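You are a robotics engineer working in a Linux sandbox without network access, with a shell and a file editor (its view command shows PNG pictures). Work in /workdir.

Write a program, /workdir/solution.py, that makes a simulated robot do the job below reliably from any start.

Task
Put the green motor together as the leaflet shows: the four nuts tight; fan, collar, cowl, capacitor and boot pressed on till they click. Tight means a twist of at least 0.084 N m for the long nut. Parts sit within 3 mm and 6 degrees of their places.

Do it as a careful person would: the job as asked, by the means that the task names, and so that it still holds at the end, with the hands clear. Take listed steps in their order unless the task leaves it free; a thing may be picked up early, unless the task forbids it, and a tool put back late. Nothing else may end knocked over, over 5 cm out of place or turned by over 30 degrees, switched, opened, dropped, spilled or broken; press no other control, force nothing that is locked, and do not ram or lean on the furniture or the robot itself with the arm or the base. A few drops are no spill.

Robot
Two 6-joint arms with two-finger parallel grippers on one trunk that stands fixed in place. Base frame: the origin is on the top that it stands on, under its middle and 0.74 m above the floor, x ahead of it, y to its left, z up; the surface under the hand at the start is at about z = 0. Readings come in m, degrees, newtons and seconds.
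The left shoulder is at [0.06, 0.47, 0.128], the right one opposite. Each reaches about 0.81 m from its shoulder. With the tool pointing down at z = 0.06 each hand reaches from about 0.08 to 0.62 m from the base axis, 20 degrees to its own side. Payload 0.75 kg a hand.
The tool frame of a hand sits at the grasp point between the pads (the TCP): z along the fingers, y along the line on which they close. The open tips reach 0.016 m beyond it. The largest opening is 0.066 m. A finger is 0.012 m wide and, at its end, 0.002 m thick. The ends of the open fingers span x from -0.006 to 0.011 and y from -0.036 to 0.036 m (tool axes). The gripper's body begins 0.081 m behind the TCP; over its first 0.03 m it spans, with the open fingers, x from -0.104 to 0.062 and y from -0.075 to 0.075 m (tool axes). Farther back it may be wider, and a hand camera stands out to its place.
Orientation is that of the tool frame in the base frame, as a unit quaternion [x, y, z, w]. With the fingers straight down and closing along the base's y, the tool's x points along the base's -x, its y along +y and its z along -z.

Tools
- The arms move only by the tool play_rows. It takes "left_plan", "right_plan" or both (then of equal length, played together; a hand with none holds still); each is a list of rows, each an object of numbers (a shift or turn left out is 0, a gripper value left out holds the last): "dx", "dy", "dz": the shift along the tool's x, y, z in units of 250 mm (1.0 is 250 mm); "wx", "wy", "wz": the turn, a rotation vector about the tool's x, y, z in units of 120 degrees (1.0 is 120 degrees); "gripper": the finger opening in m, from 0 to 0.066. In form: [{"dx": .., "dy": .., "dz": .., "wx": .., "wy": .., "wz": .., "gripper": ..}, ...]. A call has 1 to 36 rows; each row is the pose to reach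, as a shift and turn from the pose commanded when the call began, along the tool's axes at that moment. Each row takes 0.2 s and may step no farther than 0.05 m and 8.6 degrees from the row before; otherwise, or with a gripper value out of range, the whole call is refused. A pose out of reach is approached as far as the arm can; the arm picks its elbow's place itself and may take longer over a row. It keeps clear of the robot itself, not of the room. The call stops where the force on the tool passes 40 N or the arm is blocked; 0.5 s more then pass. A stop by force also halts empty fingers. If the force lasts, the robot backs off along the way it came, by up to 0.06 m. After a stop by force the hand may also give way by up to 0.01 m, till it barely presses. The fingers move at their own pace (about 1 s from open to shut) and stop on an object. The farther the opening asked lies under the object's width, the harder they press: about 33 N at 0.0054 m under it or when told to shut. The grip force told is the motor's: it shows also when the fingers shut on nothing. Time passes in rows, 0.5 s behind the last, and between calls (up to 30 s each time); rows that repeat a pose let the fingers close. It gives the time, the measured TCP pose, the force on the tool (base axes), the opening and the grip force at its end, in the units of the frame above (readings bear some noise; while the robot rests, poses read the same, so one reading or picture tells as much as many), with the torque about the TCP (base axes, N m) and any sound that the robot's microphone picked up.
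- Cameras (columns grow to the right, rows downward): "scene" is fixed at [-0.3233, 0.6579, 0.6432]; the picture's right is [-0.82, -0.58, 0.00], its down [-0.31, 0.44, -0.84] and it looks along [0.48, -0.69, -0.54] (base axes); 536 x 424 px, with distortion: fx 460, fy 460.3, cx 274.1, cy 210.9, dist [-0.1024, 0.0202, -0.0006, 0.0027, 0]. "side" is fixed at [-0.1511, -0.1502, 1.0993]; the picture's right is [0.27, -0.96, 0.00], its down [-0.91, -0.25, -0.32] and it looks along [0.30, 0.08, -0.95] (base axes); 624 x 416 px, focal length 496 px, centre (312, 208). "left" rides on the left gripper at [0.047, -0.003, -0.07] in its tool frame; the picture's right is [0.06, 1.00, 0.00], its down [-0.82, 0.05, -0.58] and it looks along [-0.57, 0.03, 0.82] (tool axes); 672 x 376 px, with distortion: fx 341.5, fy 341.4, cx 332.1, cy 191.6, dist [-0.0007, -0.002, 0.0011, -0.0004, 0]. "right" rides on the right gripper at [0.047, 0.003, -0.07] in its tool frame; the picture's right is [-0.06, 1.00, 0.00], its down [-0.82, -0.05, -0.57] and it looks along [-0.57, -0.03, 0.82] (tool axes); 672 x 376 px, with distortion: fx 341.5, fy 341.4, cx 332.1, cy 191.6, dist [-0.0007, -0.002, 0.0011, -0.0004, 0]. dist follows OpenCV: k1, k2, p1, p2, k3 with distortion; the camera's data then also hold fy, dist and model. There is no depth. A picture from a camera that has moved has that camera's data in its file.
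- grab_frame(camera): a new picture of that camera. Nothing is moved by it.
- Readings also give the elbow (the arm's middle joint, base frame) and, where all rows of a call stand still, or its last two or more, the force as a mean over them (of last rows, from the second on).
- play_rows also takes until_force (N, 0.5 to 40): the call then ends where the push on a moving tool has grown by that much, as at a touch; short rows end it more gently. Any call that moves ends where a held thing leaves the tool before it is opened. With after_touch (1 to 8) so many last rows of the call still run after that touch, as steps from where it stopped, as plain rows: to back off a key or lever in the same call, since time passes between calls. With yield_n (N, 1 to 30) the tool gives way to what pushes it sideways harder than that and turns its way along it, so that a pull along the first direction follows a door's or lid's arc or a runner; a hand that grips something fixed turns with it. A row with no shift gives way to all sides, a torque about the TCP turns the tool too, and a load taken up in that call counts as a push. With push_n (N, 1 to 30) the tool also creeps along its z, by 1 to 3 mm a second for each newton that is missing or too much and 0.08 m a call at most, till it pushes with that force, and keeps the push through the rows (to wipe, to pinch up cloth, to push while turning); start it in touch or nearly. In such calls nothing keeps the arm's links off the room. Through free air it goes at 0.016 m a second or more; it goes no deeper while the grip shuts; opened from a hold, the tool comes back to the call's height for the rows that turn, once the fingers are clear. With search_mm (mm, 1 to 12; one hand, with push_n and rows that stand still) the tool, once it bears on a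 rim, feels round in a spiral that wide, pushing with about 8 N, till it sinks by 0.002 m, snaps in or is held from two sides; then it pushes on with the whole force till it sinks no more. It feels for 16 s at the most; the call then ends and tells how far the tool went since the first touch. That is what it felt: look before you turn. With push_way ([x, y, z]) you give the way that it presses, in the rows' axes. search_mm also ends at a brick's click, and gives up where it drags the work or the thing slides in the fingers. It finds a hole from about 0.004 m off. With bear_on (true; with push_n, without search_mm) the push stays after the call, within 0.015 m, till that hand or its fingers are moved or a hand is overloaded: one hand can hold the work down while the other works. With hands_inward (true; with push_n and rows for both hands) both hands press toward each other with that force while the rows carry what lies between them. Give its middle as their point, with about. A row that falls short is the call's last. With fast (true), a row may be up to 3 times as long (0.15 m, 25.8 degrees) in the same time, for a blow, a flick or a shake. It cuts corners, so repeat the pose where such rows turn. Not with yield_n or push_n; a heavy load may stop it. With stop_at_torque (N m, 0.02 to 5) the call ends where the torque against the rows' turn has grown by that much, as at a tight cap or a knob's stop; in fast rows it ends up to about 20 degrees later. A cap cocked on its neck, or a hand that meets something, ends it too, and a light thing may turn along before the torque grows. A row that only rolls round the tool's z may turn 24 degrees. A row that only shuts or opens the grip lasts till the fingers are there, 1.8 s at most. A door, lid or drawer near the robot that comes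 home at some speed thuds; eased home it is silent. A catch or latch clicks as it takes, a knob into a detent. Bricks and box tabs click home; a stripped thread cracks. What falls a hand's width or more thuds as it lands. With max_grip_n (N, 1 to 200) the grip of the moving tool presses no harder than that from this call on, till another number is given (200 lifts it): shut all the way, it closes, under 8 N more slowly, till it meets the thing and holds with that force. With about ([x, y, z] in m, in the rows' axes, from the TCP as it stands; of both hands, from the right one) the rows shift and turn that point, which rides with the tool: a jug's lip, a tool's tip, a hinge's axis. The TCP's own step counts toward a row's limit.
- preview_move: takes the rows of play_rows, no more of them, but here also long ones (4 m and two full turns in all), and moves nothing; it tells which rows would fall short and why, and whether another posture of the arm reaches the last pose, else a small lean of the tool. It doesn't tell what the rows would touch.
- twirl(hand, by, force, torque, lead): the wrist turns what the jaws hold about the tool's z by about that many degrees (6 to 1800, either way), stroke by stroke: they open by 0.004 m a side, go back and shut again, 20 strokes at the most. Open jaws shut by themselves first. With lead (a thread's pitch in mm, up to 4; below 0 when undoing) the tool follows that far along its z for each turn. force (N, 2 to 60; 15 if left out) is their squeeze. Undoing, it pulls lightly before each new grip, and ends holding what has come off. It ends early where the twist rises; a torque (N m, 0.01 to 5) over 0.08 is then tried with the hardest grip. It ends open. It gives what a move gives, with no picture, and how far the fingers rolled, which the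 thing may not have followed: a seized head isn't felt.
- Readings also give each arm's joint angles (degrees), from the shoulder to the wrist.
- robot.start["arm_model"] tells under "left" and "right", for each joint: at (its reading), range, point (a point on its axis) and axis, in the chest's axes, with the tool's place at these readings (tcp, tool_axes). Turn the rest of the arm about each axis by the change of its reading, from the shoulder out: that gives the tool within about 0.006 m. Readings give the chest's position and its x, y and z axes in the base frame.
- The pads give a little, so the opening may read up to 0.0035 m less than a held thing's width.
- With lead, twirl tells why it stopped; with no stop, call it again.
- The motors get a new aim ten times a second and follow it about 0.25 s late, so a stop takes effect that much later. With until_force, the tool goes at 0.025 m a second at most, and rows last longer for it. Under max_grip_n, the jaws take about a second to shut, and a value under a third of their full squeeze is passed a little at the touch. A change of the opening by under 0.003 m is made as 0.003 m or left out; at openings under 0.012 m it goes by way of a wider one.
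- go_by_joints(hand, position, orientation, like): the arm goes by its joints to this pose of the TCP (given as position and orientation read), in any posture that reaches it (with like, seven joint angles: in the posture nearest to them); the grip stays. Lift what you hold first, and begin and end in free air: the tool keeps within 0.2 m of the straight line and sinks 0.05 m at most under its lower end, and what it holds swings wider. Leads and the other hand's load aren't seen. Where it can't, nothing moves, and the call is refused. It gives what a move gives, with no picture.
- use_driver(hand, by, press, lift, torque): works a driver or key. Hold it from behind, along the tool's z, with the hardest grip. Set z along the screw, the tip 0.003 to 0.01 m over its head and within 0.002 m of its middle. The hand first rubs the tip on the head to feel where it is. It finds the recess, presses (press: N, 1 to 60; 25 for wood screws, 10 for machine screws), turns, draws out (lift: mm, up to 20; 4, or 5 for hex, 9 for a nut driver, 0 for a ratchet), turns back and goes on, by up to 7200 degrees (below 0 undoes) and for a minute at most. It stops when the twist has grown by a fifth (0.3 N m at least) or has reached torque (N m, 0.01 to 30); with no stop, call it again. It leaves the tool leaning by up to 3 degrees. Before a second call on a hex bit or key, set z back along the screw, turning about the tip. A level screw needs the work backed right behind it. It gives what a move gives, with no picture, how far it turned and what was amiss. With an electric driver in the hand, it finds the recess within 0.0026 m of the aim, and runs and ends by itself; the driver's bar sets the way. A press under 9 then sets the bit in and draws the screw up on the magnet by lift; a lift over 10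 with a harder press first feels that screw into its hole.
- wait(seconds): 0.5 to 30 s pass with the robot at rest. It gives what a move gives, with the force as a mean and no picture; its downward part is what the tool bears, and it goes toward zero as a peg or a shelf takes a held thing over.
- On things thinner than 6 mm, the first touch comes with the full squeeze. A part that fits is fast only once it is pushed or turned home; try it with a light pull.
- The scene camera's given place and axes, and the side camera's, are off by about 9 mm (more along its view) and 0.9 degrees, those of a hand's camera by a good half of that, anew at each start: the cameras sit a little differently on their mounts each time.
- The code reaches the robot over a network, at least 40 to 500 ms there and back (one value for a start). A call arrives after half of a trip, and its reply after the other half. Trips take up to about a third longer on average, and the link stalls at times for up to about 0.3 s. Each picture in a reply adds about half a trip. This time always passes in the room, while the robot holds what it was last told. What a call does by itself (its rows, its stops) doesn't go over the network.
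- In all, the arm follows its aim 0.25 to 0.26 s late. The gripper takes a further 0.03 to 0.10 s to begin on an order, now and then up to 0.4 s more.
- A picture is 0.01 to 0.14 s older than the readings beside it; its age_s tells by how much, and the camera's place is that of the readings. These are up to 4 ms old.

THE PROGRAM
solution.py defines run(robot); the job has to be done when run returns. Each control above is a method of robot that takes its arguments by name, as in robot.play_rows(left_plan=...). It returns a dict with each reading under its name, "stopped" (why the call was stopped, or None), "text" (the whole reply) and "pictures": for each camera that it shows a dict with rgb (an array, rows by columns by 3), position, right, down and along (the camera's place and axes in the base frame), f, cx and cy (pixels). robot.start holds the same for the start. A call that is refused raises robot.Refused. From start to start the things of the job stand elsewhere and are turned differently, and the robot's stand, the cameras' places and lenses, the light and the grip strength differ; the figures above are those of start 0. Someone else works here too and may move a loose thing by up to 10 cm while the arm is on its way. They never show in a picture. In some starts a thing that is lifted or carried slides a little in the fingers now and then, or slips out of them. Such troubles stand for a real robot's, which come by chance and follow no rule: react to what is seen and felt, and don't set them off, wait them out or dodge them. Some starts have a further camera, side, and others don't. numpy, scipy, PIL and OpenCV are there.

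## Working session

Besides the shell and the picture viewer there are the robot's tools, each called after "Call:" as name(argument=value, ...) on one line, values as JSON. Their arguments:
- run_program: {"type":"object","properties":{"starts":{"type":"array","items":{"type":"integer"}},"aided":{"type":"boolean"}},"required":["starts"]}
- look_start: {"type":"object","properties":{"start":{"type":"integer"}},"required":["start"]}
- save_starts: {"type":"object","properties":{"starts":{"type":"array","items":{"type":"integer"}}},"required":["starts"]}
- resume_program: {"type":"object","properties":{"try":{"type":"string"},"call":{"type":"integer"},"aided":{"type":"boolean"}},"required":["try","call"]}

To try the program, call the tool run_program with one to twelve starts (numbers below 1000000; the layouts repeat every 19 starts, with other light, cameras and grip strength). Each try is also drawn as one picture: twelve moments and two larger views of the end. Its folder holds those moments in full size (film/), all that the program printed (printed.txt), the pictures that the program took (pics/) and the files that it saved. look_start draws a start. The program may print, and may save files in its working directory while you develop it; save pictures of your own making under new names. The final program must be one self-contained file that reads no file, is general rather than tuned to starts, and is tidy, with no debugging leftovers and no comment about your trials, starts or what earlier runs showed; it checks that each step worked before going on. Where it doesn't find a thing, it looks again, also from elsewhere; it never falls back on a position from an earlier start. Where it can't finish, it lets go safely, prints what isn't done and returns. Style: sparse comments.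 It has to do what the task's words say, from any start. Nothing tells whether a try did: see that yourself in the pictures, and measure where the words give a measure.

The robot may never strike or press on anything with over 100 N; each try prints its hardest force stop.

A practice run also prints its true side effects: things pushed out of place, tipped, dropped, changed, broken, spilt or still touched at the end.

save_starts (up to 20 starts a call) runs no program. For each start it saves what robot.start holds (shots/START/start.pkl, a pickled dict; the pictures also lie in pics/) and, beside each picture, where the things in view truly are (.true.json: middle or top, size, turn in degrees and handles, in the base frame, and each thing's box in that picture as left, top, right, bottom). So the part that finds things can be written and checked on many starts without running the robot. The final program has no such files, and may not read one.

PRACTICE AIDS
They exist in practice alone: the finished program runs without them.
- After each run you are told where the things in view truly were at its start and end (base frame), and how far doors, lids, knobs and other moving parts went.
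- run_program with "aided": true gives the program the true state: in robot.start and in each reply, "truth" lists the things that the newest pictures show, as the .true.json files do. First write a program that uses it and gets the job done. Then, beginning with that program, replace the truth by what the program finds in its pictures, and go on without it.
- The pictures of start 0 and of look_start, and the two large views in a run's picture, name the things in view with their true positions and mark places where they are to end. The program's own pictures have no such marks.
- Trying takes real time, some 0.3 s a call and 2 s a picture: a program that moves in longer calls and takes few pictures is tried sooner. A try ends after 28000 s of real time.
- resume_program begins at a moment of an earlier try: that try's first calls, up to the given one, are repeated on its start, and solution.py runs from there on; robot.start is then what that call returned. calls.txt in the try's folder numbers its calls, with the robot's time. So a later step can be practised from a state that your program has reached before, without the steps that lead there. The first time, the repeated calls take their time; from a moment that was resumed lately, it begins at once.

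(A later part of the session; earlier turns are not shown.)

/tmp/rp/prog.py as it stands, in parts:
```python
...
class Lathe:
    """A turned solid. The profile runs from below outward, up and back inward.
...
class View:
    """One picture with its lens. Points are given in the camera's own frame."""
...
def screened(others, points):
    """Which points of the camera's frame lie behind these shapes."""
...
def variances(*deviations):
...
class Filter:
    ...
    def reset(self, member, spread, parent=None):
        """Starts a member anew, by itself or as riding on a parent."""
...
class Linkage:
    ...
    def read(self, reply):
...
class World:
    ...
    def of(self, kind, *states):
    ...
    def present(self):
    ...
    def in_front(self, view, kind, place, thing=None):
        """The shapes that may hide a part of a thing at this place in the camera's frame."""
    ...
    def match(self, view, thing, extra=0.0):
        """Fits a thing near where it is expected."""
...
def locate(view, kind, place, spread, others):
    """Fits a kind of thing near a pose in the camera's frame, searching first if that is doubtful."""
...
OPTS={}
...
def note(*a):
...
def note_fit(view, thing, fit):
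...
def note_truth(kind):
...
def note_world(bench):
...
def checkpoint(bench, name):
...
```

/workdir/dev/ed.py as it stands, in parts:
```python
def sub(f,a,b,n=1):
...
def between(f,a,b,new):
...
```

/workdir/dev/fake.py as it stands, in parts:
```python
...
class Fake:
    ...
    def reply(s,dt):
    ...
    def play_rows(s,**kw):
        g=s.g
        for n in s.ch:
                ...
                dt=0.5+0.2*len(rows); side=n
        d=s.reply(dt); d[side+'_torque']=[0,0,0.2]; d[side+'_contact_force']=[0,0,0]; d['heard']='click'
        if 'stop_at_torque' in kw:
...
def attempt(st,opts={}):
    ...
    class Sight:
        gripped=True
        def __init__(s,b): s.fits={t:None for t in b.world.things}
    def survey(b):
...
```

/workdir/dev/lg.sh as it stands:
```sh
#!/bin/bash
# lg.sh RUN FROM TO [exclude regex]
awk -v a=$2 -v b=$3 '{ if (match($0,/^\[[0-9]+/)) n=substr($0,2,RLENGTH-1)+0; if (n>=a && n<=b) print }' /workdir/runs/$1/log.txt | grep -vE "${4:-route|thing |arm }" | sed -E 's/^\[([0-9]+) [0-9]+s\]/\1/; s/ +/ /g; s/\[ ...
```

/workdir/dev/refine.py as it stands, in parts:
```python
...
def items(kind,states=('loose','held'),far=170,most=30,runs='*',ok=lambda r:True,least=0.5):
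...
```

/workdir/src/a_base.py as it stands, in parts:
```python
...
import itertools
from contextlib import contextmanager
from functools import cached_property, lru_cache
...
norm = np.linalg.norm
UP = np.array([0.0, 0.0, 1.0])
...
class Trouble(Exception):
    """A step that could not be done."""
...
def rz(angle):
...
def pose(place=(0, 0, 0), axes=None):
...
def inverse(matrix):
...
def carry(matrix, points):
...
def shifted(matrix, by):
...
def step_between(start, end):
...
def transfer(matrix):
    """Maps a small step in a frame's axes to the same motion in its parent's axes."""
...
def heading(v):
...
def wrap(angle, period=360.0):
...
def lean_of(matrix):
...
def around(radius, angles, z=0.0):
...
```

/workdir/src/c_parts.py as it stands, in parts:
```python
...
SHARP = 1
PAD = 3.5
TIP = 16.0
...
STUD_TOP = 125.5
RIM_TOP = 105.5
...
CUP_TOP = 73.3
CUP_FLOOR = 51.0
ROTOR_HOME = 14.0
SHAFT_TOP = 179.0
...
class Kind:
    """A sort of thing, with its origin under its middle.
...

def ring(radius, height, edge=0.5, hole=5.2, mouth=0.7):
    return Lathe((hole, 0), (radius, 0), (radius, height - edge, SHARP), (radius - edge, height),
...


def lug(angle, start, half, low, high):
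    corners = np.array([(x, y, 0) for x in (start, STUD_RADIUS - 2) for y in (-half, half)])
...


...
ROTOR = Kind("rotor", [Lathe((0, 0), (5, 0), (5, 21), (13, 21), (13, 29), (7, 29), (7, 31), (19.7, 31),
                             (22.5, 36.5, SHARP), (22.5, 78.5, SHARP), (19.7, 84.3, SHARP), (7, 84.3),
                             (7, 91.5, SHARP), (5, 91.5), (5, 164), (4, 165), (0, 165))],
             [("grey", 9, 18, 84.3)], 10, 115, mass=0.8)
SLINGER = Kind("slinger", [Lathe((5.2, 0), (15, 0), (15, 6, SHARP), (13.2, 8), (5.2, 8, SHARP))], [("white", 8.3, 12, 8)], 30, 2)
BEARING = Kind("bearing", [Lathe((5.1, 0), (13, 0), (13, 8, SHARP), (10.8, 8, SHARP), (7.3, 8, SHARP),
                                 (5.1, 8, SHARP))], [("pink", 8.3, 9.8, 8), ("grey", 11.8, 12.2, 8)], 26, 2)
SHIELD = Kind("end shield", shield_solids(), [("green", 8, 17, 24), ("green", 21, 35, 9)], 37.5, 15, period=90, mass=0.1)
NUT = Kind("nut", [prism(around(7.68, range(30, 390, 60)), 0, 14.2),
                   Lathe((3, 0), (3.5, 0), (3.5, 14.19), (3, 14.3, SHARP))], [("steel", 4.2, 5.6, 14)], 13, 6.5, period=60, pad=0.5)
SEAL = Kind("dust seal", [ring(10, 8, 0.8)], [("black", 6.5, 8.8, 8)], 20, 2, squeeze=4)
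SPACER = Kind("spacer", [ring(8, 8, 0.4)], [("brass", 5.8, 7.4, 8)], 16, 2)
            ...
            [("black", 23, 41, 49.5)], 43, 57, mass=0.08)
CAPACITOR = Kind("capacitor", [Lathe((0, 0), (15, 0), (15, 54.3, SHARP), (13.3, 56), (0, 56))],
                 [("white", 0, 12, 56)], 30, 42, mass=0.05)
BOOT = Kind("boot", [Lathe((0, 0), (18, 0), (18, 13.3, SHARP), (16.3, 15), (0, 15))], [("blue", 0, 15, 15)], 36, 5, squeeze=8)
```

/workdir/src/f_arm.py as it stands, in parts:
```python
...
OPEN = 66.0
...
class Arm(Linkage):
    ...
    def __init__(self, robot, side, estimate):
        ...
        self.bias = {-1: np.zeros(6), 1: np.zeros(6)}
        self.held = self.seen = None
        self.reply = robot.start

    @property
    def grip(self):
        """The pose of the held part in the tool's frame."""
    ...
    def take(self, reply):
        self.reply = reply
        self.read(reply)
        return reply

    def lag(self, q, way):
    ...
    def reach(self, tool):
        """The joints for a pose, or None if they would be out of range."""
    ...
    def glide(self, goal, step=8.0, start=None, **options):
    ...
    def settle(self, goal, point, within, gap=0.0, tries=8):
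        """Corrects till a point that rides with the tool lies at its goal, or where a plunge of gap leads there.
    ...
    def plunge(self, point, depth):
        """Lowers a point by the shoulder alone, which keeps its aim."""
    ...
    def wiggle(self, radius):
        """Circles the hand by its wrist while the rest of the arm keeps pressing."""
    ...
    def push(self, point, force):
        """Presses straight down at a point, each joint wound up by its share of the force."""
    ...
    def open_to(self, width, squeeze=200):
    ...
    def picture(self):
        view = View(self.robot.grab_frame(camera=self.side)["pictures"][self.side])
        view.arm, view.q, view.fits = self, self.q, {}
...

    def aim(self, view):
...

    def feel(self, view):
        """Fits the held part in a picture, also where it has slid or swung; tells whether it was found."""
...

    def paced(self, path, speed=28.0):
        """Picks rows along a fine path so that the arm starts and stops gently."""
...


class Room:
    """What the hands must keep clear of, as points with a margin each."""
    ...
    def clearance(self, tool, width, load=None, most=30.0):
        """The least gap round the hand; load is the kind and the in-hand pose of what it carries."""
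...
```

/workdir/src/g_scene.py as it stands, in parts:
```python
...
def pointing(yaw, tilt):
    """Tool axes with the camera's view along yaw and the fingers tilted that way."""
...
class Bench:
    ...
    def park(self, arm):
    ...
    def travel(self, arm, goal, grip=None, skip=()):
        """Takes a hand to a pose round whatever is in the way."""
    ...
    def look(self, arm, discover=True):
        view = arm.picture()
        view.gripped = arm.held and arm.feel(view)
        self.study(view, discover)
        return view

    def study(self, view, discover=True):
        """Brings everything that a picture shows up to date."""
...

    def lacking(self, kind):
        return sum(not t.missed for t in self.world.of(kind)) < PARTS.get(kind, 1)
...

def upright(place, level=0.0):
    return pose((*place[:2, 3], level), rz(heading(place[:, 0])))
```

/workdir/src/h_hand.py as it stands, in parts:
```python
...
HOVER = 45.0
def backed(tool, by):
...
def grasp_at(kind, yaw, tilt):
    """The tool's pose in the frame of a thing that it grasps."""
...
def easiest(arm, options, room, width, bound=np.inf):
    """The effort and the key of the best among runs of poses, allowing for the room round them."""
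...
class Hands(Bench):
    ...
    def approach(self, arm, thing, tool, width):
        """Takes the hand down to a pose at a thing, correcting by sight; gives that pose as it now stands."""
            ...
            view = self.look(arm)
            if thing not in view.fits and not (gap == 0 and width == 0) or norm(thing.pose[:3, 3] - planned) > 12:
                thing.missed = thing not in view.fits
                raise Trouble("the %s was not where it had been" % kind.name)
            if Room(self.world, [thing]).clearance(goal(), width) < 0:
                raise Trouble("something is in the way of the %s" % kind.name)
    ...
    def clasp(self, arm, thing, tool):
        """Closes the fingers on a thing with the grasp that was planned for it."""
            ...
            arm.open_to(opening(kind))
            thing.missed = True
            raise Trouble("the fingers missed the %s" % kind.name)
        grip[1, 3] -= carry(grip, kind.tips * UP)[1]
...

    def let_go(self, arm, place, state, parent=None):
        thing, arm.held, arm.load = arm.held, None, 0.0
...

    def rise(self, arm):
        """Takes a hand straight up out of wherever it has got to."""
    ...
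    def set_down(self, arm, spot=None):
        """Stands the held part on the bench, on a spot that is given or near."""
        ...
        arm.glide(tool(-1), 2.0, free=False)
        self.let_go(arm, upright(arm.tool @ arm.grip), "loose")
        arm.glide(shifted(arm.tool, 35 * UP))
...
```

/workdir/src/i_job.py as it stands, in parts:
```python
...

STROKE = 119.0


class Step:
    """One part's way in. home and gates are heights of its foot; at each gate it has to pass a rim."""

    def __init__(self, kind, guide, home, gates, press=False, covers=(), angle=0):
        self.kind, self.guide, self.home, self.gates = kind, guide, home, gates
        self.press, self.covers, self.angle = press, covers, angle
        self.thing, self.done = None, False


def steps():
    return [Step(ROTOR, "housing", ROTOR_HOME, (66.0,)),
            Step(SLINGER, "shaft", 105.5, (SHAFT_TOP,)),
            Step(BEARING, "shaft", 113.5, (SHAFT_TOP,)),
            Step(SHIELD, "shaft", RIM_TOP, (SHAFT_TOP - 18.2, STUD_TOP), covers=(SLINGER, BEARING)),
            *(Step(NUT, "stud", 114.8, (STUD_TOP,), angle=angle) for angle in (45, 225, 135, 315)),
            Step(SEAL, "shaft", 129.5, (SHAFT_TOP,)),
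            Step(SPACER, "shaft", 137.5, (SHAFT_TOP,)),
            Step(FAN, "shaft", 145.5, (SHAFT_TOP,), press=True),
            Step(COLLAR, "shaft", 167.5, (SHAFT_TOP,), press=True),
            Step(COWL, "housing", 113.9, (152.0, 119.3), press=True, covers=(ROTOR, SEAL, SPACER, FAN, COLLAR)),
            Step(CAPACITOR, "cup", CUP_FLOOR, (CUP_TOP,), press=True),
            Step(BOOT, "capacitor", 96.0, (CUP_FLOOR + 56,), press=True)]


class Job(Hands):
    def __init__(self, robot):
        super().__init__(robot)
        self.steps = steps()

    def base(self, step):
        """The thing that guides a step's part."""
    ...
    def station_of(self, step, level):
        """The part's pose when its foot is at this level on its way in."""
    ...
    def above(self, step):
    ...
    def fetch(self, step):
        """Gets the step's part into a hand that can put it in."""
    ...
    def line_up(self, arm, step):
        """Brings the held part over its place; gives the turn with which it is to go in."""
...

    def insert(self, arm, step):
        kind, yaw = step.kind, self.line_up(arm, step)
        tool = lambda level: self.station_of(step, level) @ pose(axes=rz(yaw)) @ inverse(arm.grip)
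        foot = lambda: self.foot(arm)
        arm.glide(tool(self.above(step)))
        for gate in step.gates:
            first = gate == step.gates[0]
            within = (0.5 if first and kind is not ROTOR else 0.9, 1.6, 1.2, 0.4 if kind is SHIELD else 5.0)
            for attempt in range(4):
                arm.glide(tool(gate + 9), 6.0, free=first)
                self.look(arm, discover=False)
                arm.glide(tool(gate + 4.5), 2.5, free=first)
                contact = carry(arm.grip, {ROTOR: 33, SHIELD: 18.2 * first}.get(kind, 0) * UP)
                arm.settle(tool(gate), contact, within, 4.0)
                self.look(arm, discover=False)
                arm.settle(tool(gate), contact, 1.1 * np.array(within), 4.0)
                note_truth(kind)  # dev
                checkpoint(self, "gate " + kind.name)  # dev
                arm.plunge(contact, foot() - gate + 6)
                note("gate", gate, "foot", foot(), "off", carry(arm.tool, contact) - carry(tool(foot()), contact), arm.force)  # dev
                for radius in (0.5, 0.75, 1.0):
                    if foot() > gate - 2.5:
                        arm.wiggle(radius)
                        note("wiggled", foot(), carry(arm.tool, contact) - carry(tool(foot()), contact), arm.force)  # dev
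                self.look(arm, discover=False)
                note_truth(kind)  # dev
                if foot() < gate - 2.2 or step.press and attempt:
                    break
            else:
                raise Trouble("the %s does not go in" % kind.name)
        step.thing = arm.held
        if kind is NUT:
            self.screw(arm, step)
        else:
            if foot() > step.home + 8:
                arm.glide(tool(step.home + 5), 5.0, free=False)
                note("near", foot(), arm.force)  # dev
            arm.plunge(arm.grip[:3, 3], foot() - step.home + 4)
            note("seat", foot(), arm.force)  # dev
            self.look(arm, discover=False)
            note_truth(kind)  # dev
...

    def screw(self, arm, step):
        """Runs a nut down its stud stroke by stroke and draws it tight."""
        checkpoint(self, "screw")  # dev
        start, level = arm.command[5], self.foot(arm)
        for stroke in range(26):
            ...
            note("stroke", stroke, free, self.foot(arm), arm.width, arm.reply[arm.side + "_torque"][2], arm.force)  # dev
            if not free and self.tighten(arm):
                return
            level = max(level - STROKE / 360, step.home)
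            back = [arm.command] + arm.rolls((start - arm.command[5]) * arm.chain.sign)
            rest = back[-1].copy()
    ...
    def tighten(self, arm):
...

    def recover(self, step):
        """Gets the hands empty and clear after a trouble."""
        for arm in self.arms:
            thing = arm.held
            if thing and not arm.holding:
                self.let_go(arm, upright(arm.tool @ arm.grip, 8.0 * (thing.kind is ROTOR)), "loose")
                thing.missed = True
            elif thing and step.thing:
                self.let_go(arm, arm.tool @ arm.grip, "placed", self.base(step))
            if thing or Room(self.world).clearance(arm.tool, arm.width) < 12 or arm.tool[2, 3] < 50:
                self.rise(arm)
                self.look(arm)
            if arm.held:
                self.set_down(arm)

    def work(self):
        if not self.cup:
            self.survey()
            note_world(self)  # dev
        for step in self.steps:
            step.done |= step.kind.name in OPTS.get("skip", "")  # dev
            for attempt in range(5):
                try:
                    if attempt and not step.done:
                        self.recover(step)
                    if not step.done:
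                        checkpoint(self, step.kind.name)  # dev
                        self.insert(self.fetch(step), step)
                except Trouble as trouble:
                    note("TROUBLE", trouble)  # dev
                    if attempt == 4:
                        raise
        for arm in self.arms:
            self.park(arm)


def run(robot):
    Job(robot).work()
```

View /workdir/start0/pics/000_scene.png

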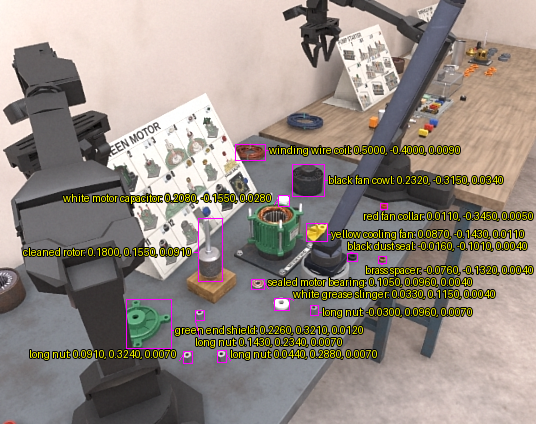

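```bash
cd /workdir; ls runs/016_start0 runs/016_start0/film | head -80; cat dev/refine.py dev/harvest.py dev/replay.py dev/x4.py
```

```text
runs/016_start0:
calls.txt
film
film.png
fits.pkl
log.txt
o
pics
printed.txt
rec.pkl
solution.py
state_boot_419.pkl
state_boot_453.pkl
state_boot_486.pkl
state_boot_519.pkl
state_boot_552.pkl
state_capacitor_384.pkl
state_collar_244.pkl
state_cowl_304.pkl
state_cowl_319.pkl
state_cowl_343.pkl
state_dustseal_151.pkl
state_fan_205.pkl
state_gateboot_441.pkl
state_gatecapacitor_400.pkl
state_gatecollar_285.pkl
state_gatecowl_359.pkl
state_gatecowl_365.pkl
state_gatedustseal_169.pkl
state_gatefan_225.pkl
state_gatespacer_196.pkl
state_pressboot_445.pkl
state_presscapacitor_405.pkl
state_presscollar_290.pkl
state_presscowl_370.pkl
state_pressfan_230.pkl
state_spacer_178.pkl

runs/016_start0/film:
00_0s.png
01_38s.png
02_74s.png
03_113s.png
04_170s.png
05_220s.png
06_309s.png
07_386s.png
08_534s.png
09_741s.png
10_824s.png
11_964s.png
import sys,pickle,glob,inspect
sys.path.insert(0,'/workdir/dev')
from replay import program
globals().update({k:v for k,v in program().items() if k!='__name__'})
KINDS={v.name:v for v in list(globals().values()) if isinstance(v,Kind)}
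def items(kind,states=('loose','held'),far=170,most=30,runs='*',ok=lambda r:True,least=0.5):
    out=[]
    for f in sorted(glob.glob(f'/workdir/runs/{runs}/fits.pkl')):
        R,P=pickle.load(open(f,'rb'))
        out+=[(r,P[r['n']]) for r in R if r['kind']==kind and r['state'] in states and r['score']>least and norm(r['place'][:3,3])<far and ok(r)]
    out=[out[i] for i in sorted(np.random.default_rng(0).permutation(len(out))[:most])]; its=[]
    for r,p in out:
        v=View(p); v.camera=r['camera']; v.r=r
        others=[(fingers(round(r['width'])) if n=='fingers' else MAST if n=='mast' else KINDS[n].solids,pl) for n,pl in r['others']]
        if r['state']=='held': its.append([v,r['place'],variances(1.5,1.5,1.5,2,2,1),others])
        else: its.append([v,inverse(r['camera'])@(upright(r['camera']@r['place']) if r['state']=='loose' and kind!='rotor' else r['pose']),variances(3,3,0.5,0.2,0.2,2) if r['state']=='loose' else variances(.6,.6,.6,.3,.3,1),others])
    return its
def refine(model,its,fixed=(),reaches=(4,3,2,2,1.6,1.6),sig=1.5):
    P={k:float(p.default) for k,p in inspect.signature(model).parameters.items()}; P0=dict(P); free=[k for k in P if k not in fixed]; n=len(free)
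    cur=[it[0].r['place'] for it in its]; sw=np.zeros(len(its))
    for reach in reaches:
        solids=model(**P); N=np.zeros((n+7*len(its),)*2); b=np.zeros(len(N)); pert=[model(**{**P,k:P[k]+0.01}) for k in free]; sc=[]; draw=[]
        for i,(v,guess,S,others) in enumerate(its):
            pts,px,nr,_=v.trace(solids,cur[i],others); sl=slice(n+7*i,n+7*i+6); Si=np.linalg.inv(S); N[sl,sl]+=Si; b[sl]-=Si@step_between(guess,cur[i]); N[n+7*i+6,n+7*i+6]+=0.2**-2
            if len(pts)<8: continue
            off,st=v.edges(px,nr,reach+1); lk=st/(st+8)*np.exp(-0.5*(off/(0.6*reach))**2); best=np.arange(len(pts)),lk.argmax(1); w=lk[best]/(lk[best]+0.15)/0.4**2*min(1,100/len(pts)); r=off[best]
            J=np.zeros((len(pts),len(N))); eye=inverse(cur[i])[:3,3]; J[:,n+7*i+6]=1
            for k,m in enumerate(pert):
                Q=np.vstack([s.lines(eye,3.5*norm(eye)/v.focal[0])[0] for s in m if s.seen]); d,j=cKDTree(Q).query(pts)
                J[:,k]=np.where(d<0.06,((v.project(carry(cur[i],Q[j]))-px)*nr).sum(1)/0.01,0)
            for k,e in enumerate(np.eye(6)*0.02): J[:,n+7*i+k]=((v.project(carry(nudged(cur[i],e),pts))-px)*nr).sum(1)/0.02
            N+=J.T@(w[:,None]*J); b+=J.T@(w*r); hit=(np.abs(r)<0.9)&(st[best]>2); sc.append((v.r['state']=='held',hit.mean())); draw.append((v,px,hit))
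        for k,name in enumerate(free): N[k,k]+=sig**-2; b[k]-=(P[name]-P0[name])/sig**2
        x=np.linalg.solve(N,b); sd=np.sqrt(np.diag(np.linalg.inv(N)))
        for k,name in enumerate(free): P[name]+=x[k]
        for i in range(len(its)): cur[i]=nudged(cur[i],x[n+7*i:n+7*i+6])
    sc=np.array(sc); print(', '.join(f'{k}={P[k]:.2f}({s:.2f})' for k,s in zip(free,sd)),'| hits loose %.2f (%d) held %.2f (%d)'%(sc[sc[:,0]==0,1].mean(),(sc[:,0]==0).sum(),sc[sc[:,0]==1,1].mean() if sc[:,0].any() else 0,sc[:,0].sum()))
    return draw
def tile(draws,out,size=400,cols=4):
    T=[]
    for v,px,hit in draws:
        c=(px.min(0)+px.max(0))/2; s=size/(np.ptp(px,axis=0).max()*1.15); M=np.array([[-s,0,size/2+s*c[0]],[0,-s,size/2+s*c[1]]])
        im=cv2.warpAffine((255*(v.rgb[:,:,::-1]/255.)**0.65).astype(np.uint8),M,(size,size),flags=cv2.INTER_CUBIC)
        for p,h in zip(px@M[:,:2].T+M[:,2],hit): cv2.circle(im,tuple(int(a*16) for a in p),18,(0,255,0) if h else (0,0,255),-1,cv2.LINE_AA,4)
        cv2.putText(im,'%s %d'%(v.r['run'][:3]+v.r['run'][9:],v.r['n']),(3,14),0,0.5,(0,255,255)); T.append(im)
    while len(T)%cols: T.append(T[0]*0)
    cv2.imwrite(out,np.vstack([np.hstack(T[i:i+cols]) for i in range(0,len(T),cols)]))
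def pick(d):
    h=[x for x in d if x[0].r['state']=='held']; l=sorted([x for x in d if x[0].r['state']!='held'],key=lambda x:norm(x[0].r['place'][:3,3]))
    return l[:1]+h[:1]
S=SHARP
"""harvest.py RUN...: replays runs with their own program and stores every fit in runs/RUN/fits.pkl."""
import sys,os,pickle
sys.path.insert(0,'/workdir/dev')
from replay import Played
for run in sys.argv[1:]:
    g={'__name__':'solution'}; exec(compile(open(f'/workdir/runs/{run}/solution.py').read(),'s','exec'),g)
    d='/tmp/hv_'+run; os.makedirs(d,exist_ok=True); g['DEV'].update(dir=d,draw=False); out=[]; pics={}
    own={id(v.solids):v.name for v in g.values() if isinstance(v,g['Kind'])}; own[id(g['MAST'])]='mast'
    def nf(view,thing,fit):
        if fit.count<15: return
        pics[view.number]=dict(rgb=view.rgb,f=view.focal[0],fy=view.focal[1],cx=view.centre[0],cy=view.centre[1],dist=view.lens,right=view.told[:3,0],down=view.told[:3,1],along=view.told[:3,2],position=view.told[:3,3]/1000)
        out.append(dict(n=view.number,kind=thing.kind.name,state=thing.state,place=fit.place,score=fit.score,share=fit.share,camera=view.camera.copy(),mount=view.arm.mount.copy(),width=view.arm.width,pose=thing.pose.copy(),others=[(own.get(id(s),'fingers'),p) for s,p in fit.others],run=run))
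    g['note_fit']=nf; g['checkpoint']=lambda *a:None
    P=Played(run.split(":")[0]); P.left=P.left[:int(os.environ.get("N",9999))]; g["run"](P); pickle.dump((out,pics),open(f'/workdir/runs/{run}/fits.pkl','wb')); print(run,len(out),len(pics),open(d+'/log.txt').read().splitlines()[-1])
"""replay.py RUN [opts]: runs the current sources on a recorded run's replies (commands are ignored)."""
import sys,glob,pickle,os
def records(run):
    f=open(f'/workdir/runs/{run}/rec.pkl','rb'); out=[]
    try:
        while True: out.append(pickle.load(f))
    except (EOFError,pickle.UnpicklingError): return out
class Played:
    class Refused(Exception): pass
    def __init__(s,run):
        r=records(run); s.start=r[0]; s.left=r[1:]
    def __getattr__(s,name):
        def call(**kw):
            if not s.left: raise KeyboardInterrupt
            n,k,d=s.left.pop(0)
            if n!=name: print('diverged: asked',name,'recorded',n); raise KeyboardInterrupt
            if isinstance(d,tuple): raise s.Refused(*d)
            return d
        return call
def program(opts={},out='/tmp/rp'):
    src=''.join(open(f).read() for f in sorted(glob.glob('/workdir/src/[a-y]_*.py')))+'\n\nOPTS=%r\n'%opts+open('/workdir/src/z_dev.py').read()
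    if 'exp' in opts: src+='\n'+open('/workdir/dev/'+opts['exp']).read()
    os.makedirs(out,exist_ok=True); open(out+'/prog.py','w').write(src); g={'__name__':'solution'}
    exec(compile(src,out+'/prog.py','exec'),g); g['DEV']['dir']=out
    return g
if __name__=='__main__':
    opts=dict(a.split('=',1) for a in sys.argv[2:]); g=program(opts,opts.get('out','/tmp/rp')); g['run'](Played(sys.argv[1]))
def experiment(b):
    arm=b.left; arm.bias={-1:np.zeros(6),1:np.zeros(6)}; b.right.bias={-1:np.zeros(6),1:np.zeros(6)}
    arm.seen[:3,3]+=0.027*carry(arm.seen,NUT.middle)
    arm.glide(shifted(arm.tool,14*UP)); arm.sync()
    for s in b.steps:
        if s.kind is NUT: s.home=114.8
    b.work()
```

```bash
cd /workdir; grep -n "heard" runs/016_start0/log.txt | cut -c1-220 | head -14; dev/lg.sh 016_start0 151 178 'route|thing |arm |preview' 170 | head -70
```

```text
127:[235 343s] reply play_rows {'heard': 'snap'}
138:[241 352s] reply play_rows {'heard': 'pop'}
209:[298 402s] reply play_rows {'heard': 'snap, snap'}
211:[299 404s] reply play_rows {'heard': 'pop'}
218:[301 406s] reply play_rows {'heard': 'pop'}
237:[315 424s] reply play_rows {'stopped': 'stopped in row 7 (right hand): the held thing left the tool; the commanded pose is now the measured one', 'heard': 'thud'}
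343:[376 510s] reply play_rows {'heard': 'snap'}
396:[411 556s] reply play_rows {'heard': 'snap'}
151 ===== dust seal cpu 1 real 0
151 plan dust seal right 6.03 [-18.32 -103.36 -0.04] tilt 29.91 [103.08 3.65 136.53 -10.52 10.12 13.53]
154 found dust seal [-15.89 -102.8] 0.63 0.94
154 view 154 right t seal 0.61/1.0/0.9 s33 | spacer 0.90/1.0/0.6 s12
156 view 156 right t seal 0.71/1.0/0.9 | spacer 0.94/1.0/1.0
157 settle 0 [-0.11 -0.46 -0.51 -0.12 0.09 0.14]
158 view 158 right t seal 0.67/1.0/0.8 | spacer 0.80/0.6/1.0
158 settle 0 [0.27 -0.82 -0.39 -0.09 0.18 0.04]
159 closed dust seal 18.0 3.2 [6.74 -0.11 19.9]
161 feel dust seal 0.5 0.63 0.92 [-0.79 0.97 -1.12 0.07 0.08 -0.01]
161 feel dust seal 2.5 0.75 0.97 [-1.38 4.38 -3.29 2.81 0.97 -0.69]
161 view 161 right ousing 0.91/0.2/0.0
161 deliver 2.56 250 [79.72 0.04 95.61 -0.42 57.42 -0.65]
163 feel dust seal 0.5 0.74 0.99 [-0.05 0.25 -0.19 -0.19 0.18 -0.17]
163 view 163 right shield 0.75/0.3/1.0 | block 0.72/0.7/1.0
166 feel dust seal 0.5 0.74 0.99 [-0. 0.09 -0.07 0.07 0.05 -0.04]
166 view 166 right shield 0.80/0.3/1.0 | block 0.67/0.6/1.0 | nut 0.97/0.5/1.0
167 settle 0 [-0.59 -0.8 -1.26 0.59 -0.15 -0.08]
168 settle 1 [-0.18 -0.22 -0.63 0.66 -0.13 -0.2]
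169 feel dust seal 0.5 0.75 0.98 [-0.02 0.08 -0.04 0.01 0.06 -0.04]
169 view 169 right shield 0.76/0.4/1.0 | block 0.70/0.5/1.0 | nut 0.94/0.7/1.0
169 settle 0 [-0.18 -0.2 -0.47 0.63 -0.17 -0.19]
169 truth black dust seal [139, -27, 193] z [0.188, 0.197] yaw -125.0 tilt 3 
169 ===== gate dust seal cpu 6 real 83
170 gate 179.0 foot 174.52 off [0.24 0.84 -0.67] [-0.2 -2.6 1.9]
171 feel dust seal 0.5 0.73 1.0 [-0.01 0.1 0.06 2.8 0.18 0.3]
171 view 171 right shield 0.72/0.4/1.0 | block 0.75/0.3/1.0 | nut 0.86/0.7/1.0
171 truth black dust seal [139, -25, 183] z [0.179, 0.187] yaw -124.0 tilt 1 
172 near 134.92 [0.1 -0.6 1.9]
173 seat 125.85 [-0.6 -1.1 -0.5]
174 feel dust seal 0.5 0.17 1.0 [0.16 0.69 0.7 1.06 0.76 -0.55]
174 feel dust seal 2.5 0.32 0.99 [-0.55 7.08 2.15 2.97 2.44 -4.75]
174 feel dust seal 4 0.33 1.0 [-0.72 7.44 2.6 7.69 3.67 -4.84]
174 view 174 right shield 0.68/0.4/0.9
174 truth black dust seal [137, -29, 147] z [0.133, 0.16] yaw 161.0 tilt 90 
178 view 178 right shield 0.71/0.5/0.8 | block 0.86/0.5/1.0 | t seal 0.36/0.6/1.0 X0 | nut 0.97/0.4/1.0 | nut 0.76/1.0/1.0
178 placed dust seal [0.4 -0.44 130.18 0. -0. -110.]
178 truth black dust seal [142, -30, 140] z [0.128, 0.152] yaw 166.0 tilt 90 
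178 ===== spacer cpu 8 real 124
178 plan spacer right 3.73 [-76.37 -133. 0.05] tilt 10.05 [111.2 8.95 122.66 2.45 38.47 -10.51]
```

```bash
cd /workdir; cat > /tmp/e1.py <<'EOF'
import sys; sys.path.insert(0,'/workdir/dev')
from ed import sub, between
# ---- models
between('c_parts.py','def ring(','def lug(','')
between('c_parts.py','SLINGER = Kind','SHIELD = Kind','''SLINGER = Kind("slinger", [Lathe((6.2, 0), (15, 0), (15, 5.35), (12.4, 8), (6.5, 8), (5.2, 6.8, SHARP), (5.2, 0.8))],
               [("white", 8.3, 12, 8)], 30, 2)
BEARING = Kind("bearing", [Lathe((5.9, 0), (13, 0), (13, 7.15, SHARP), (12.15, 8), (10.95, 7.5, SHARP),
                                 (7.4, 7.5, SHARP), (6.4, 8), (5.35, 6.95, SHARP), (5.35, 0.15))],
               [("pink", 8.3, 9.8, 7.6), ("grey", 11.8, 12.2, 8)], 26, 2)
''')
between('c_parts.py','SEAL = Kind','CAPACITOR = Kind','''SEAL = Kind("dust seal", [Lathe((5.4, 0), (9.15, 0), (10, 0.85), (10, 7.15), (9.15, 8, SHARP), (5.85, 8),
                                (5.45, 6.7, SHARP))], [("black", 6.5, 8.8, 8)], 20, 2, squeeze=2)
SPACER = Kind("spacer", [Lathe((5.6, 0), (7.95, 0), (7.95, 7.8, SHARP), (7.75, 8), (6.05, 8, SHARP), (5.6, 7.3))],
              [("brass", 6.1, 7.4, 8)], 16, 2)
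FAN = Kind("fan", [Lathe((5.2, 0), (37, 0), (37, 2.4), (11, 2.4), (11, 22, SHARP), (5.2, 22, SHARP))],
           [("yellow", 13, 34, 2.4)], 22, 13)
COLLAR = Kind("collar", [Lathe((5.3, 0), (8.5, 0), (8.5, 8.5), (8, 9), (6.15, 9, SHARP), (5.3, 8.3))],
              [("red", 6.2, 7.8, 9)], 17, 2.5)
COWL = Kind("cowl", [Lathe((42.5, 0), (44, 0), (44, 50), (43, 50.8), (41.7, 50.8, SHARP), (41.7, 45.8), (0, 45.8),
                           (0, 44.8), (42.5, 44.8)),
                     Lathe((0, 49.4), (22, 49.4), (22, 67.3), (21, 68.5), (0, 68.5))],
            [("black", 23, 41, 49.5)], 44, 57, mass=0.08)
''')
sub('c_parts.py','CUP_FLOOR = 51.0','CUP_FLOOR = 54.0')
# ---- sounds
sub('f_arm.py','''        self.held = self.seen = None
        self.reply = robot.start
''','''        self.held = self.seen = None
        self.reply, self.clicks = robot.start, 0
''')
sub('f_arm.py','''        self.reply = reply
        self.read(reply)
        return reply
''','''        self.reply = self.listen(reply)
        self.read(reply)
        return reply

    def listen(self, reply):
        sounds = str(reply.get("heard"))
        self.clicks += sounds.count("snap") + sounds.count("click") - sounds.count("pop")
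        return reply
''')
sub('f_arm.py','View(self.robot.grab_frame(camera=self.side)["pictures"][self.side])','View(self.listen(self.robot.grab_frame(camera=self.side))["pictures"][self.side])')
between('f_arm.py','    def feel(self, view):','    def paced(','')
sub('g_scene.py','''        view.gripped = arm.held and arm.feel(view)
        self.study(view, discover)
        return view
''','''        view.gripped = arm.held and self.feel(view)
        self.study(view, discover)
        return view

    def feel(self, view):
        """Fits the held part in a picture, also where it has slid or swung; tells whether it was found."""
        arm, best = view.arm, None
        kind, view.screens = arm.held.kind, view.screens[:1]
        others = self.world.in_front(view, kind, arm.seen)
        tips = transfer(inverse(arm.grip) @ pose((kind.pad, 0, TIP - 4)))
        sight = np.r_[inverse(arm.seen)[:3, 3] - kind.middle, 0, 0, 0]
        for slip, slide, swing in ((0.5, 0.4, 1.0), (1.2, 3, 4), (3.5, 4, 14)):
            spread = tips @ variances(slip, 0.4, slip, 0.5, swing, min(swing, 4)) @ tips.T + variances(0, 0, slide, 0, 0, 0)
            fit = locate(view, kind, arm.seen, spread + (kind is SEAL) * 0.06 ** 2 * np.outer(sight, sight), others)
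            note("feel", kind.name, slip, fit.score, fit.paint, step_between(arm.grip, arm.mount @ fit.place))  # dev
            if best is None or fit.score > best.score + 0.08:
                best = fit
            if best.score > 0.72:
                break
        note_fit(view, arm.held, best)  # dev
        if best.score > 0.42:
            arm.seen = unsquashed(arm.seen, best.place) if kind is SEAL else best.place
        arm.aim(view)
        return best.score > 0.42
''')
sub('g_scene.py','''def upright(place, level=0.0):''','''def unsquashed(before, place):
    """The seal looks smaller in the grip, so its distance is taken from the line along which it can slide."""
    old, new = carry(before, SEAL.middle), carry(place, SEAL.middle)
    across = np.cross(before[:3, 2], np.cross(before[:3, 2], old))
    axes = (place if lean_of(inverse(before) @ place) > 8 else before)[:3, :3]
    return pose(new * (old @ across) / (new @ across) - axes @ SEAL.middle, axes)


def upright(place, level=0.0):''')
sub('g_scene.py','''    def lacking(self, kind):''','''    def watch(self, point, count=3):
        """Gives pictures of a point, each from another side."""
        used = []
        for _ in range(count):
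            room, options = Room(self.world), []
            for arm, yaw, back in itertools.product(self.arms, range(0, 360, 20), (60, 110)):
                axes = pointing(yaw, 5)
                tool = pose(point - axes @ (-back / 1.6, 0, back), axes)
                if not arm.held and arm.reach(tool) is not None and room.clearance(tool, OPEN) > 12:
                    camera = tool @ arm.mount
                    hidden_share = screened([(t.kind.solids, inverse(camera) @ t.pose) for t in self.world.present()],
                                            carry(inverse(camera), point + around(14, range(0, 360, 45), 3))).mean()
                    novelty = min([abs(wrap(yaw - other)) for other in used] + [70])
                    options.append((norm((tool - arm.tool)[:3, 3]) / 5 + back / 3 + 100 * hidden_share - 2 * novelty, yaw, arm, tool))
            if not options:
                return
            _, yaw, arm, tool = min(options, key=lambda option: option[0])
            used.append(yaw)
            self.travel(arm, tool, OPEN)
            yield self.look(arm)

    def lacking(self, kind):''')
sub('h_hand.py','''            if thing not in view.fits and not (gap == 0 and width == 0) or norm(thing.pose[:3, 3] - planned) > 12:
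                thing.missed = thing not in view.fits
                raise Trouble("the %s was not where it had been" % kind.name)
''','''            unseen = thing not in view.fits and thing.state == "loose" and (gap or width)
            if unseen or norm(thing.pose[:3, 3] - planned) > 12:
                thing.missed = bool(unseen)
                raise Trouble("the %s was not where it had been" % kind.name)
''')
sub('h_hand.py','''            thing.missed = True
            raise Trouble("the fingers missed''','''            thing.missed = thing.state == "loose"
            raise Trouble("the fingers missed''')
between('i_job.py','class Step:','class Job(','''class Step:
    """One part's way in, by the heights of its foot.

    At each gate it has to pass a rim; a part that clicks comes to rest lead above its home till it is pressed.
    """

    def __init__(self, kind, guide, home, gates, lead=0.0, covers=(), angle=0):
        self.kind, self.guide, self.home, self.gates = kind, guide, home, gates
        self.rest, self.covers, self.angle = home + lead, covers, angle
        self.thing, self.done = None, False
        self.fast = not lead and kind is not NUT


def steps():
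    return [Step(ROTOR, "housing", ROTOR_HOME, (66.0,)),
            Step(SLINGER, "shaft", 105.5, (SHAFT_TOP,)),
            Step(BEARING, "shaft", 113.5, (SHAFT_TOP,)),
            Step(SHIELD, "shaft", RIM_TOP, (SHAFT_TOP - 18.2, STUD_TOP), covers=(SLINGER, BEARING)),
            *(Step(NUT, "stud", 114.8, (STUD_TOP,), angle=angle) for angle in (45, 225, 135, 315)),
            Step(SEAL, "shaft", 129.5, (SHAFT_TOP,)),
            Step(SPACER, "shaft", 137.5, (SHAFT_TOP,)),
            Step(FAN, "shaft", 145.5, (SHAFT_TOP,), 2.3),
            Step(COLLAR, "shaft", 167.5, (SHAFT_TOP,), 2.3),
            Step(COWL, "housing", 114.6, (152.0, 119.3), 2.2, covers=(ROTOR, SEAL, SPACER, FAN, COLLAR)),
            Step(CAPACITOR, "cup", CUP_FLOOR, (CUP_TOP,), 5.5),
            Step(BOOT, "capacitor", CUP_FLOOR + 43, (CUP_FLOOR + 56,), 3.5)]


''')
between('i_job.py','    def insert(self, arm, step):','    def screw(','''    def insert(self, arm, step):
        """Threads the held part on and takes it down to where it rests."""
        kind, yaw = step.kind, self.line_up(arm, step)
        tool = lambda level: self.station_of(step, level) @ pose(axes=rz(yaw)) @ inverse(arm.grip)
        foot = lambda: self.level(arm.tool @ arm.grip)
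        arm.glide(tool(self.above(step)))
        for gate in step.gates:
            first, through = gate == step.gates[0], max(gate - 2.4, step.rest + 0.8)
            within = (0.5 if first and kind is not ROTOR else 0.9, 1.6, 1.2, 0.4 if kind is SHIELD else 5.0)
            for _ in range(4):
                arm.glide(tool(gate + 9), 6.0, free=first)
                self.look(arm, discover=False)
                arm.glide(tool(gate + 4.5), 2.5, free=first)
                contact = carry(arm.grip, {ROTOR: 33, SHIELD: 18.2 * first}.get(kind, 0) * UP)
                arm.settle(tool(gate), contact, within, 4.0)
                self.look(arm, discover=False)
                arm.settle(tool(gate), contact, 1.1 * np.array(within), 4.0)
                note_truth(kind)  # dev
                checkpoint(self, "gate " + kind.name)  # dev
                arm.plunge(contact, foot() - gate + 6)
                note("gate", gate, "foot", foot(), "off", carry(arm.tool, contact) - carry(tool(foot()), contact), arm.force)  # dev
                for radius in (0.5, 0.75, 1.0):
                    if foot() > through:
                        arm.wiggle(radius)
                        note("wiggled", foot(), carry(arm.tool, contact) - carry(tool(foot()), contact), arm.force)  # dev
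                self.look(arm, discover=False)
                note_truth(kind)  # dev
                if foot() < through + 0.3:
                    break
            else:
                raise Trouble("the %s does not go in" % kind.name)
        step.thing = arm.held
        if kind is NUT:
            self.screw(arm, step)
        else:
            if foot() > step.rest + 8:
                arm.glide(tool(step.rest + 5), 5.0, free=False)
                note("near", foot(), arm.force)  # dev
            arm.plunge(arm.grip[:3, 3], foot() - step.rest + 3.5)
            note("seat", foot(), arm.force)  # dev
        self.release(arm, step)
        self.rise(arm)

    def level(self, place):
        return carry(inverse(self.housing.pose), place[:3, 3])[2]

    def book(self, step, level, yaw):
        """Notes that the step's part sits on its guide."""
        thing, place = step.thing, self.station_of(step, level)
        thing.pose, thing.state, thing.missed = place @ pose(axes=rz(yaw - heading(place[:, 0]))), "placed", False
        self.world.filter.reset(thing, variances(0.4, 0.4, 1.0, 0.5, 0.5, 2.0), self.base(step))

    def release(self, arm, step):
        place = arm.tool @ arm.grip
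        self.let_go(arm)
        self.book(step, self.level(place) if step.kind is NUT and not step.fast else step.rest, heading(place[:, 0]))

    def check(self, step):
        """Looks for the part along its way in; gives the height of its foot."""
        thing, kind, world = step.thing, step.kind, self.world
        arm = min(self.arms, key=lambda arm: norm(arm.tool[:3, 3] - thing.middle))
        here = [self.look(arm)] if norm(arm.tool[:3, 3] - thing.middle) < 110 + kind.height else []
        for view in itertools.chain(here, self.watch(carry(thing.pose, min(kind.height, 90) * UP))):
            fit, booked = view.fits.get(thing), (self.level(thing.pose), heading(thing.pose[:, 0]))
            if not (fit and fit.score > 0.7 and fit.paint > 0.4):
                trials = []
                for level, yaw in itertools.product(np.arange(step.home, step.gates[0] + 3, 4), range(0, 1 + 45 * (kind is NUT), 15)):
                    self.book(step, level, booked[1] + yaw)
                    trial = world.match(view, thing, variances(0, 0, 2, 1, 1, 5))
                    trials.append((trial.score * (trial.paint > 0.4) * (trial.count > 20), view.camera @ trial.place))
                score, place = max(trials, key=lambda trial: trial[0])
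                note("along", kind.name, score, self.level(place), fit and fit.score, booked[0])  # dev
                better = score > (fit.score + 0.08 if fit and fit.paint > 0.4 else 0.6)
                self.book(step, *((self.level(place), heading(place[:, 0])) if better else booked))
                if not (better or fit and fit.paint > 0.4):
                    continue
            note("checked", kind.name, fit and fit.score, fit and fit.paint, step_between(self.station_of(step, step.home), thing.pose))  # dev
            note_truth(kind)  # dev
            return self.level(thing.pose)
        thing.pose, thing.state, thing.missed, step.thing = upright(thing.pose), "loose", True, None
        raise Trouble("the %s is not on its place" % kind.name)

    def press(self, step):
        """Presses a part home with the fingertips, which straddle the shaft; tells whether it clicked."""
        checkpoint(self, "press " + step.kind.name)  # dev
        thing, kind, tip = step.thing, step.kind, np.array([PAD, 0, TIP])
        fork, top = max(kind.width / 2 + 3.5, 12.2), carry(thing.pose, (kind.height + 5) * UP)
        tools = {yaw: pose(top - pointing(yaw, 0) @ tip, pointing(yaw, 0)) for yaw in range(0, 360, 10)}
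        options, room = {yaw: (tool, backed(tool, HOVER)) for yaw, tool in tools.items()}, Room(self.world, [thing])
        _, yaw, arm = min(((*easiest(arm, options, room, fork + 10), arm) for arm in self.arms),
                          key=lambda way: way[0] + norm(way[2].tool[:3, 3] - top) / 100)
        if yaw is None:
            raise Trouble("the %s cannot be pressed" % kind.name)
        goal = self.approach(arm, thing, tools[yaw], fork + 10)
        for slack in (1.0, 1.1):
            arm.settle(shifted(goal(), -5 * UP), tip, slack * np.array((0.5 + (kind.width > 25), 1.8, 1.5, 8)), 4.5)
            if slack == 1:
                self.look(arm, discover=False)
        arm.open_to(fork)
        arm.clicks = 0
        arm.plunge(tip, 8 + self.level(thing.pose) - step.rest)
        note("touch", self.level(arm.tool) - TIP - kind.height, arm.width, carry(arm.tool, tip) - carry(goal(), tip), arm.force)  # dev
        for force in (8,) if step.fast else (14, 20, 25, 29, 33, 36, 39, 46):
            done = arm.push(tip, force)
            note("push", force, self.level(arm.tool) - TIP - kind.height, carry(arm.tool, tip) - carry(goal(), tip), arm.force)  # dev
            if arm.clicks > 0 or not done:
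                break
        if done:
            arm.push(tip, 0)
        arm.glide(shifted(arm.tool, 6 * UP), 2.0, free=False)
        arm.open_to(fork + 20)
        self.book(step, step.home if step.fast or arm.clicks > 0 else step.rest, heading(thing.pose[:, 0]))
        self.rise(arm)
        return arm.clicks > 0

    def rescrew(self, step):
        """Takes a nut that is on its stud anew and screws it on."""
        thing, room = step.thing, Room(self.world, [step.thing])
        tools = {yaw: thing.pose @ grasp_at(NUT, yaw, 0) for yaw in range(30, 390, 60)}
        options = {yaw: [backed(tool, HOVER)] + [thing.pose @ pose(axes=rz(-STROKE * k / 4)) @ grasp_at(NUT, yaw, 0) for k in range(5)]
                   for yaw, tool in tools.items()}
        _, yaw, arm = min(((*easiest(arm, options, room, NUT.width + 9), arm) for arm in self.arms), key=lambda way: way[0])
        if yaw is None:
            raise Trouble("the nut cannot be taken on its stud")
        self.clasp(arm, thing, tools[yaw])
        self.screw(arm, step)
        self.release(arm, step)
        self.rise(arm)

''')
sub('i_job.py','start, level = arm.command[5], self.foot(arm)','foot = lambda: self.level(arm.tool @ arm.grip)\n        start, level = arm.command[5], foot()')
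sub('i_job.py','self.foot(arm)','foot()',0)
sub('i_job.py','''            if not free and self.tighten(arm):
                return
''','''            if not free and self.tighten(arm):
                step.fast = True
                return
''')
between('i_job.py','    def recover(self, step):',None,'''    def recover(self, step):
        """Gets the hands empty and clear after a trouble."""
        for arm in self.arms:
            thing = arm.held
            if thing and not arm.holding and norm((arm.tool @ arm.grip - self.station_of(step, step.home))[:2, 3]) < 12:
                step.thing = thing
            if thing and thing is step.thing:
                self.release(arm, step)
            elif thing and not arm.holding:
                self.let_go(arm)
                thing.missed = True
            if thing or Room(self.world).clearance(arm.tool, arm.width) < 12 or arm.tool[2, 3] < 50:
                self.rise(arm)
                self.look(arm)
            if arm.held:
                self.set_down(arm)

    def advance(self, step):
        """Takes a step on from wherever it stands, till it is seen to be done."""
        if not step.thing:
            self.insert(self.fetch(step), step)
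        for _ in range(4):
            high = self.check(step) - step.home > 2.0
            if step.fast and not high:
                for kind in step.covers:
                    self.world.of(kind)[0].state = "covered"
                step.done = True
                return
            if step.kind is NUT:
                step.fast = False
                self.rescrew(step)
            else:
                step.fast = step.rest == step.home
                step.fast |= self.press(step)
        raise Trouble("the %s does not go home" % step.kind.name)

    def work(self):
        if not self.cup:
            self.survey()
            note_world(self)  # dev
        for step in self.steps:
            step.done |= step.kind.name in OPTS.get("skip", "")  # dev
            for attempt in itertools.count(1):
                try:
                    if attempt > 1:
                        self.recover(step)
                    if not step.done:
                        checkpoint(self, step.kind.name)  # dev
                        self.advance(step)
                    break
                except (Trouble, self.robot.Refused) as trouble:
                    note("TROUBLE", trouble)  # dev
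                    if attempt == ATTEMPTS:
                        raise

    def finish(self):
        """Lets go of everything, takes the hands away and tells what is left."""
        left = [step for step in self.steps if not step.done]
        if left and self.cup:
            with suppress(Trouble, self.robot.Refused):
                self.recover(left[0])
        for arm in self.arms:
            with suppress(Trouble, self.robot.Refused):
                self.park(arm)
        print("Not done: " + ", ".join(step.kind.name for step in left) if left else "The motor is put together.")


def run(robot):
    job = Job(robot)
    try:
        job.work()
    except (Trouble, robot.Refused) as trouble:
        print("Stopped:", trouble)
    job.finish()
''')
sub('i_job.py','STROKE = 119.0\n','STROKE = 119.0\nATTEMPTS = 7\n')
sub('a_base.py','from contextlib import contextmanager','from contextlib import contextmanager, suppress')
between('h_hand.py','    def let_go(','    def rise(','''    def let_go(self, arm):
        """Opens the fingers and books the part as standing on the bench under them."""
        thing, arm.held, arm.load = arm.held, None, 0.0
        thing.pose, thing.state, thing.missed = upright(arm.tool @ arm.grip, 8.0 * (thing.kind is ROTOR)), "loose", False
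        self.world.filter.reset(thing, variances(2, 2, 0.1, 0.1, 0.1, 8))
        arm.open_to(thing.kind.width + 10)

''')
sub('h_hand.py','self.let_go(arm, upright(arm.tool @ arm.grip), "loose")','self.let_go(arm)')
EOF
python /tmp/e1.py
cat > dev/x5.py <<'EOF'
def experiment(b):
    old=b.steps; b.steps=steps()
    for s,o in zip(b.steps,old): s.thing,s.done=o.thing,o.done; s.fast|=o.done
    for a in b.arms: a.clicks=0
    try: b.work()
    except Trouble as t: print('Stopped',t)
    b.finish()
EOF
sed -i "s/d\['heard'\]='click'/d['heard']='snap'/" dev/fake.py
python - <<'EOF'
import re
s=open('/workdir/dev/fake.py').read()
s=s.replace("s.fits={t:None for t in b.world.things}","s.fits={t:type('F',(),dict(score=0.9,paint=1)) for t in b.world.things}")
open('/workdir/dev/fake.py','w').write(s)
EOF
export OMP_NUM_THREADS=1 OPENBLAS_NUM_THREADS=1; timeout 300 python dev/fake.py 0; tail -30 /tmp/fake0/log.txt | cut -c1-200
```

```text
The motor is put together.
0 calls 425 sim 581 cpu 21 roto:L10/0.4 slin:L20/4.0 bear:L20/5.8 end:L0/2.8 nut:L0/4.6 nut:L0/5.6 RELAY nut:L0/4.2 RELAY nut:R0/4.3 dust:R30/6.2 spac:R10/3.6 fan:R20/2.8 coll:R20/7.0 cowl:R0/0.5 capa:R10/1.0 boot:R0/3.6
[408 557s] settle 0 [ 0.13  0.06  0.05  0.66 -0.16 -0.02]
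[408 557s] settle 0 [ 0.13  0.06  0.05  0.66 -0.16 -0.02]
[408 557s] ===== gate boot
[409 558s] reply play_rows {'heard': 'snap'}
[409 558s] gate 110.0 foot 103.71 off [-0.21 -0.44  0.  ] [0. 0. 0.]
[410 560s] reply play_rows {'heard': 'snap'}
[410 560s] seat 97.21 [0. 0. 0.]
[411 561s] reply play_rows {'heard': 'snap'}
[412 562s] reply play_rows {'heard': 'snap'}
[413 563s] checked boot 0.9 1 [ 0.    0.    3.5   0.    0.   39.99]
[413 563s] ===== press boot
[413 563s] route 141.81 0 0 18 [np.float64(8.008188247680664), np.float64(23.064222702560425)]
[414 564s] reply play_rows {'heard': 'snap'}
[415 565s] reply play_rows {'heard': 'snap'}
[416 567s] reply play_rows {'heard': 'snap'}
[416 567s] settle 0 [ 0.11  0.25 -0.02  0.76 -0.17 -0.03]
[416 567s] settle 0 [ 0.11  0.25 -0.02  0.76 -0.17 -0.03]
[417 568s] reply play_rows {'heard': 'snap'}
[418 569s] reply play_rows {'heard': 'snap'}
[418 569s] touch 98.39 21.5 [-0.13 -0.02 -7.06] [0. 0. 0.]
[419 571s] reply play_rows {'heard': 'snap'}
[419 571s] push 14 86.91 [ -1.14  -5.16 -18.4 ] [0. 0. 0.]
[420 573s] reply play_rows {'heard': 'snap'}
[421 574s] reply play_rows {'heard': 'snap'}
[422 575s] reply play_rows {'heard': 'snap'}
[423 576s] reply play_rows {'heard': 'snap'}
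[424 577s] checked boot 0.9 1 [ 0.    0.    0.    0.    0.   39.99]
[424 577s] route 148.88 0 0 18 [np.float64(11.949386596679688), 30.0]
[425 581s] reply play_rows {'heard': 'snap'}
[425 581s] END cpu 21 real 21
```

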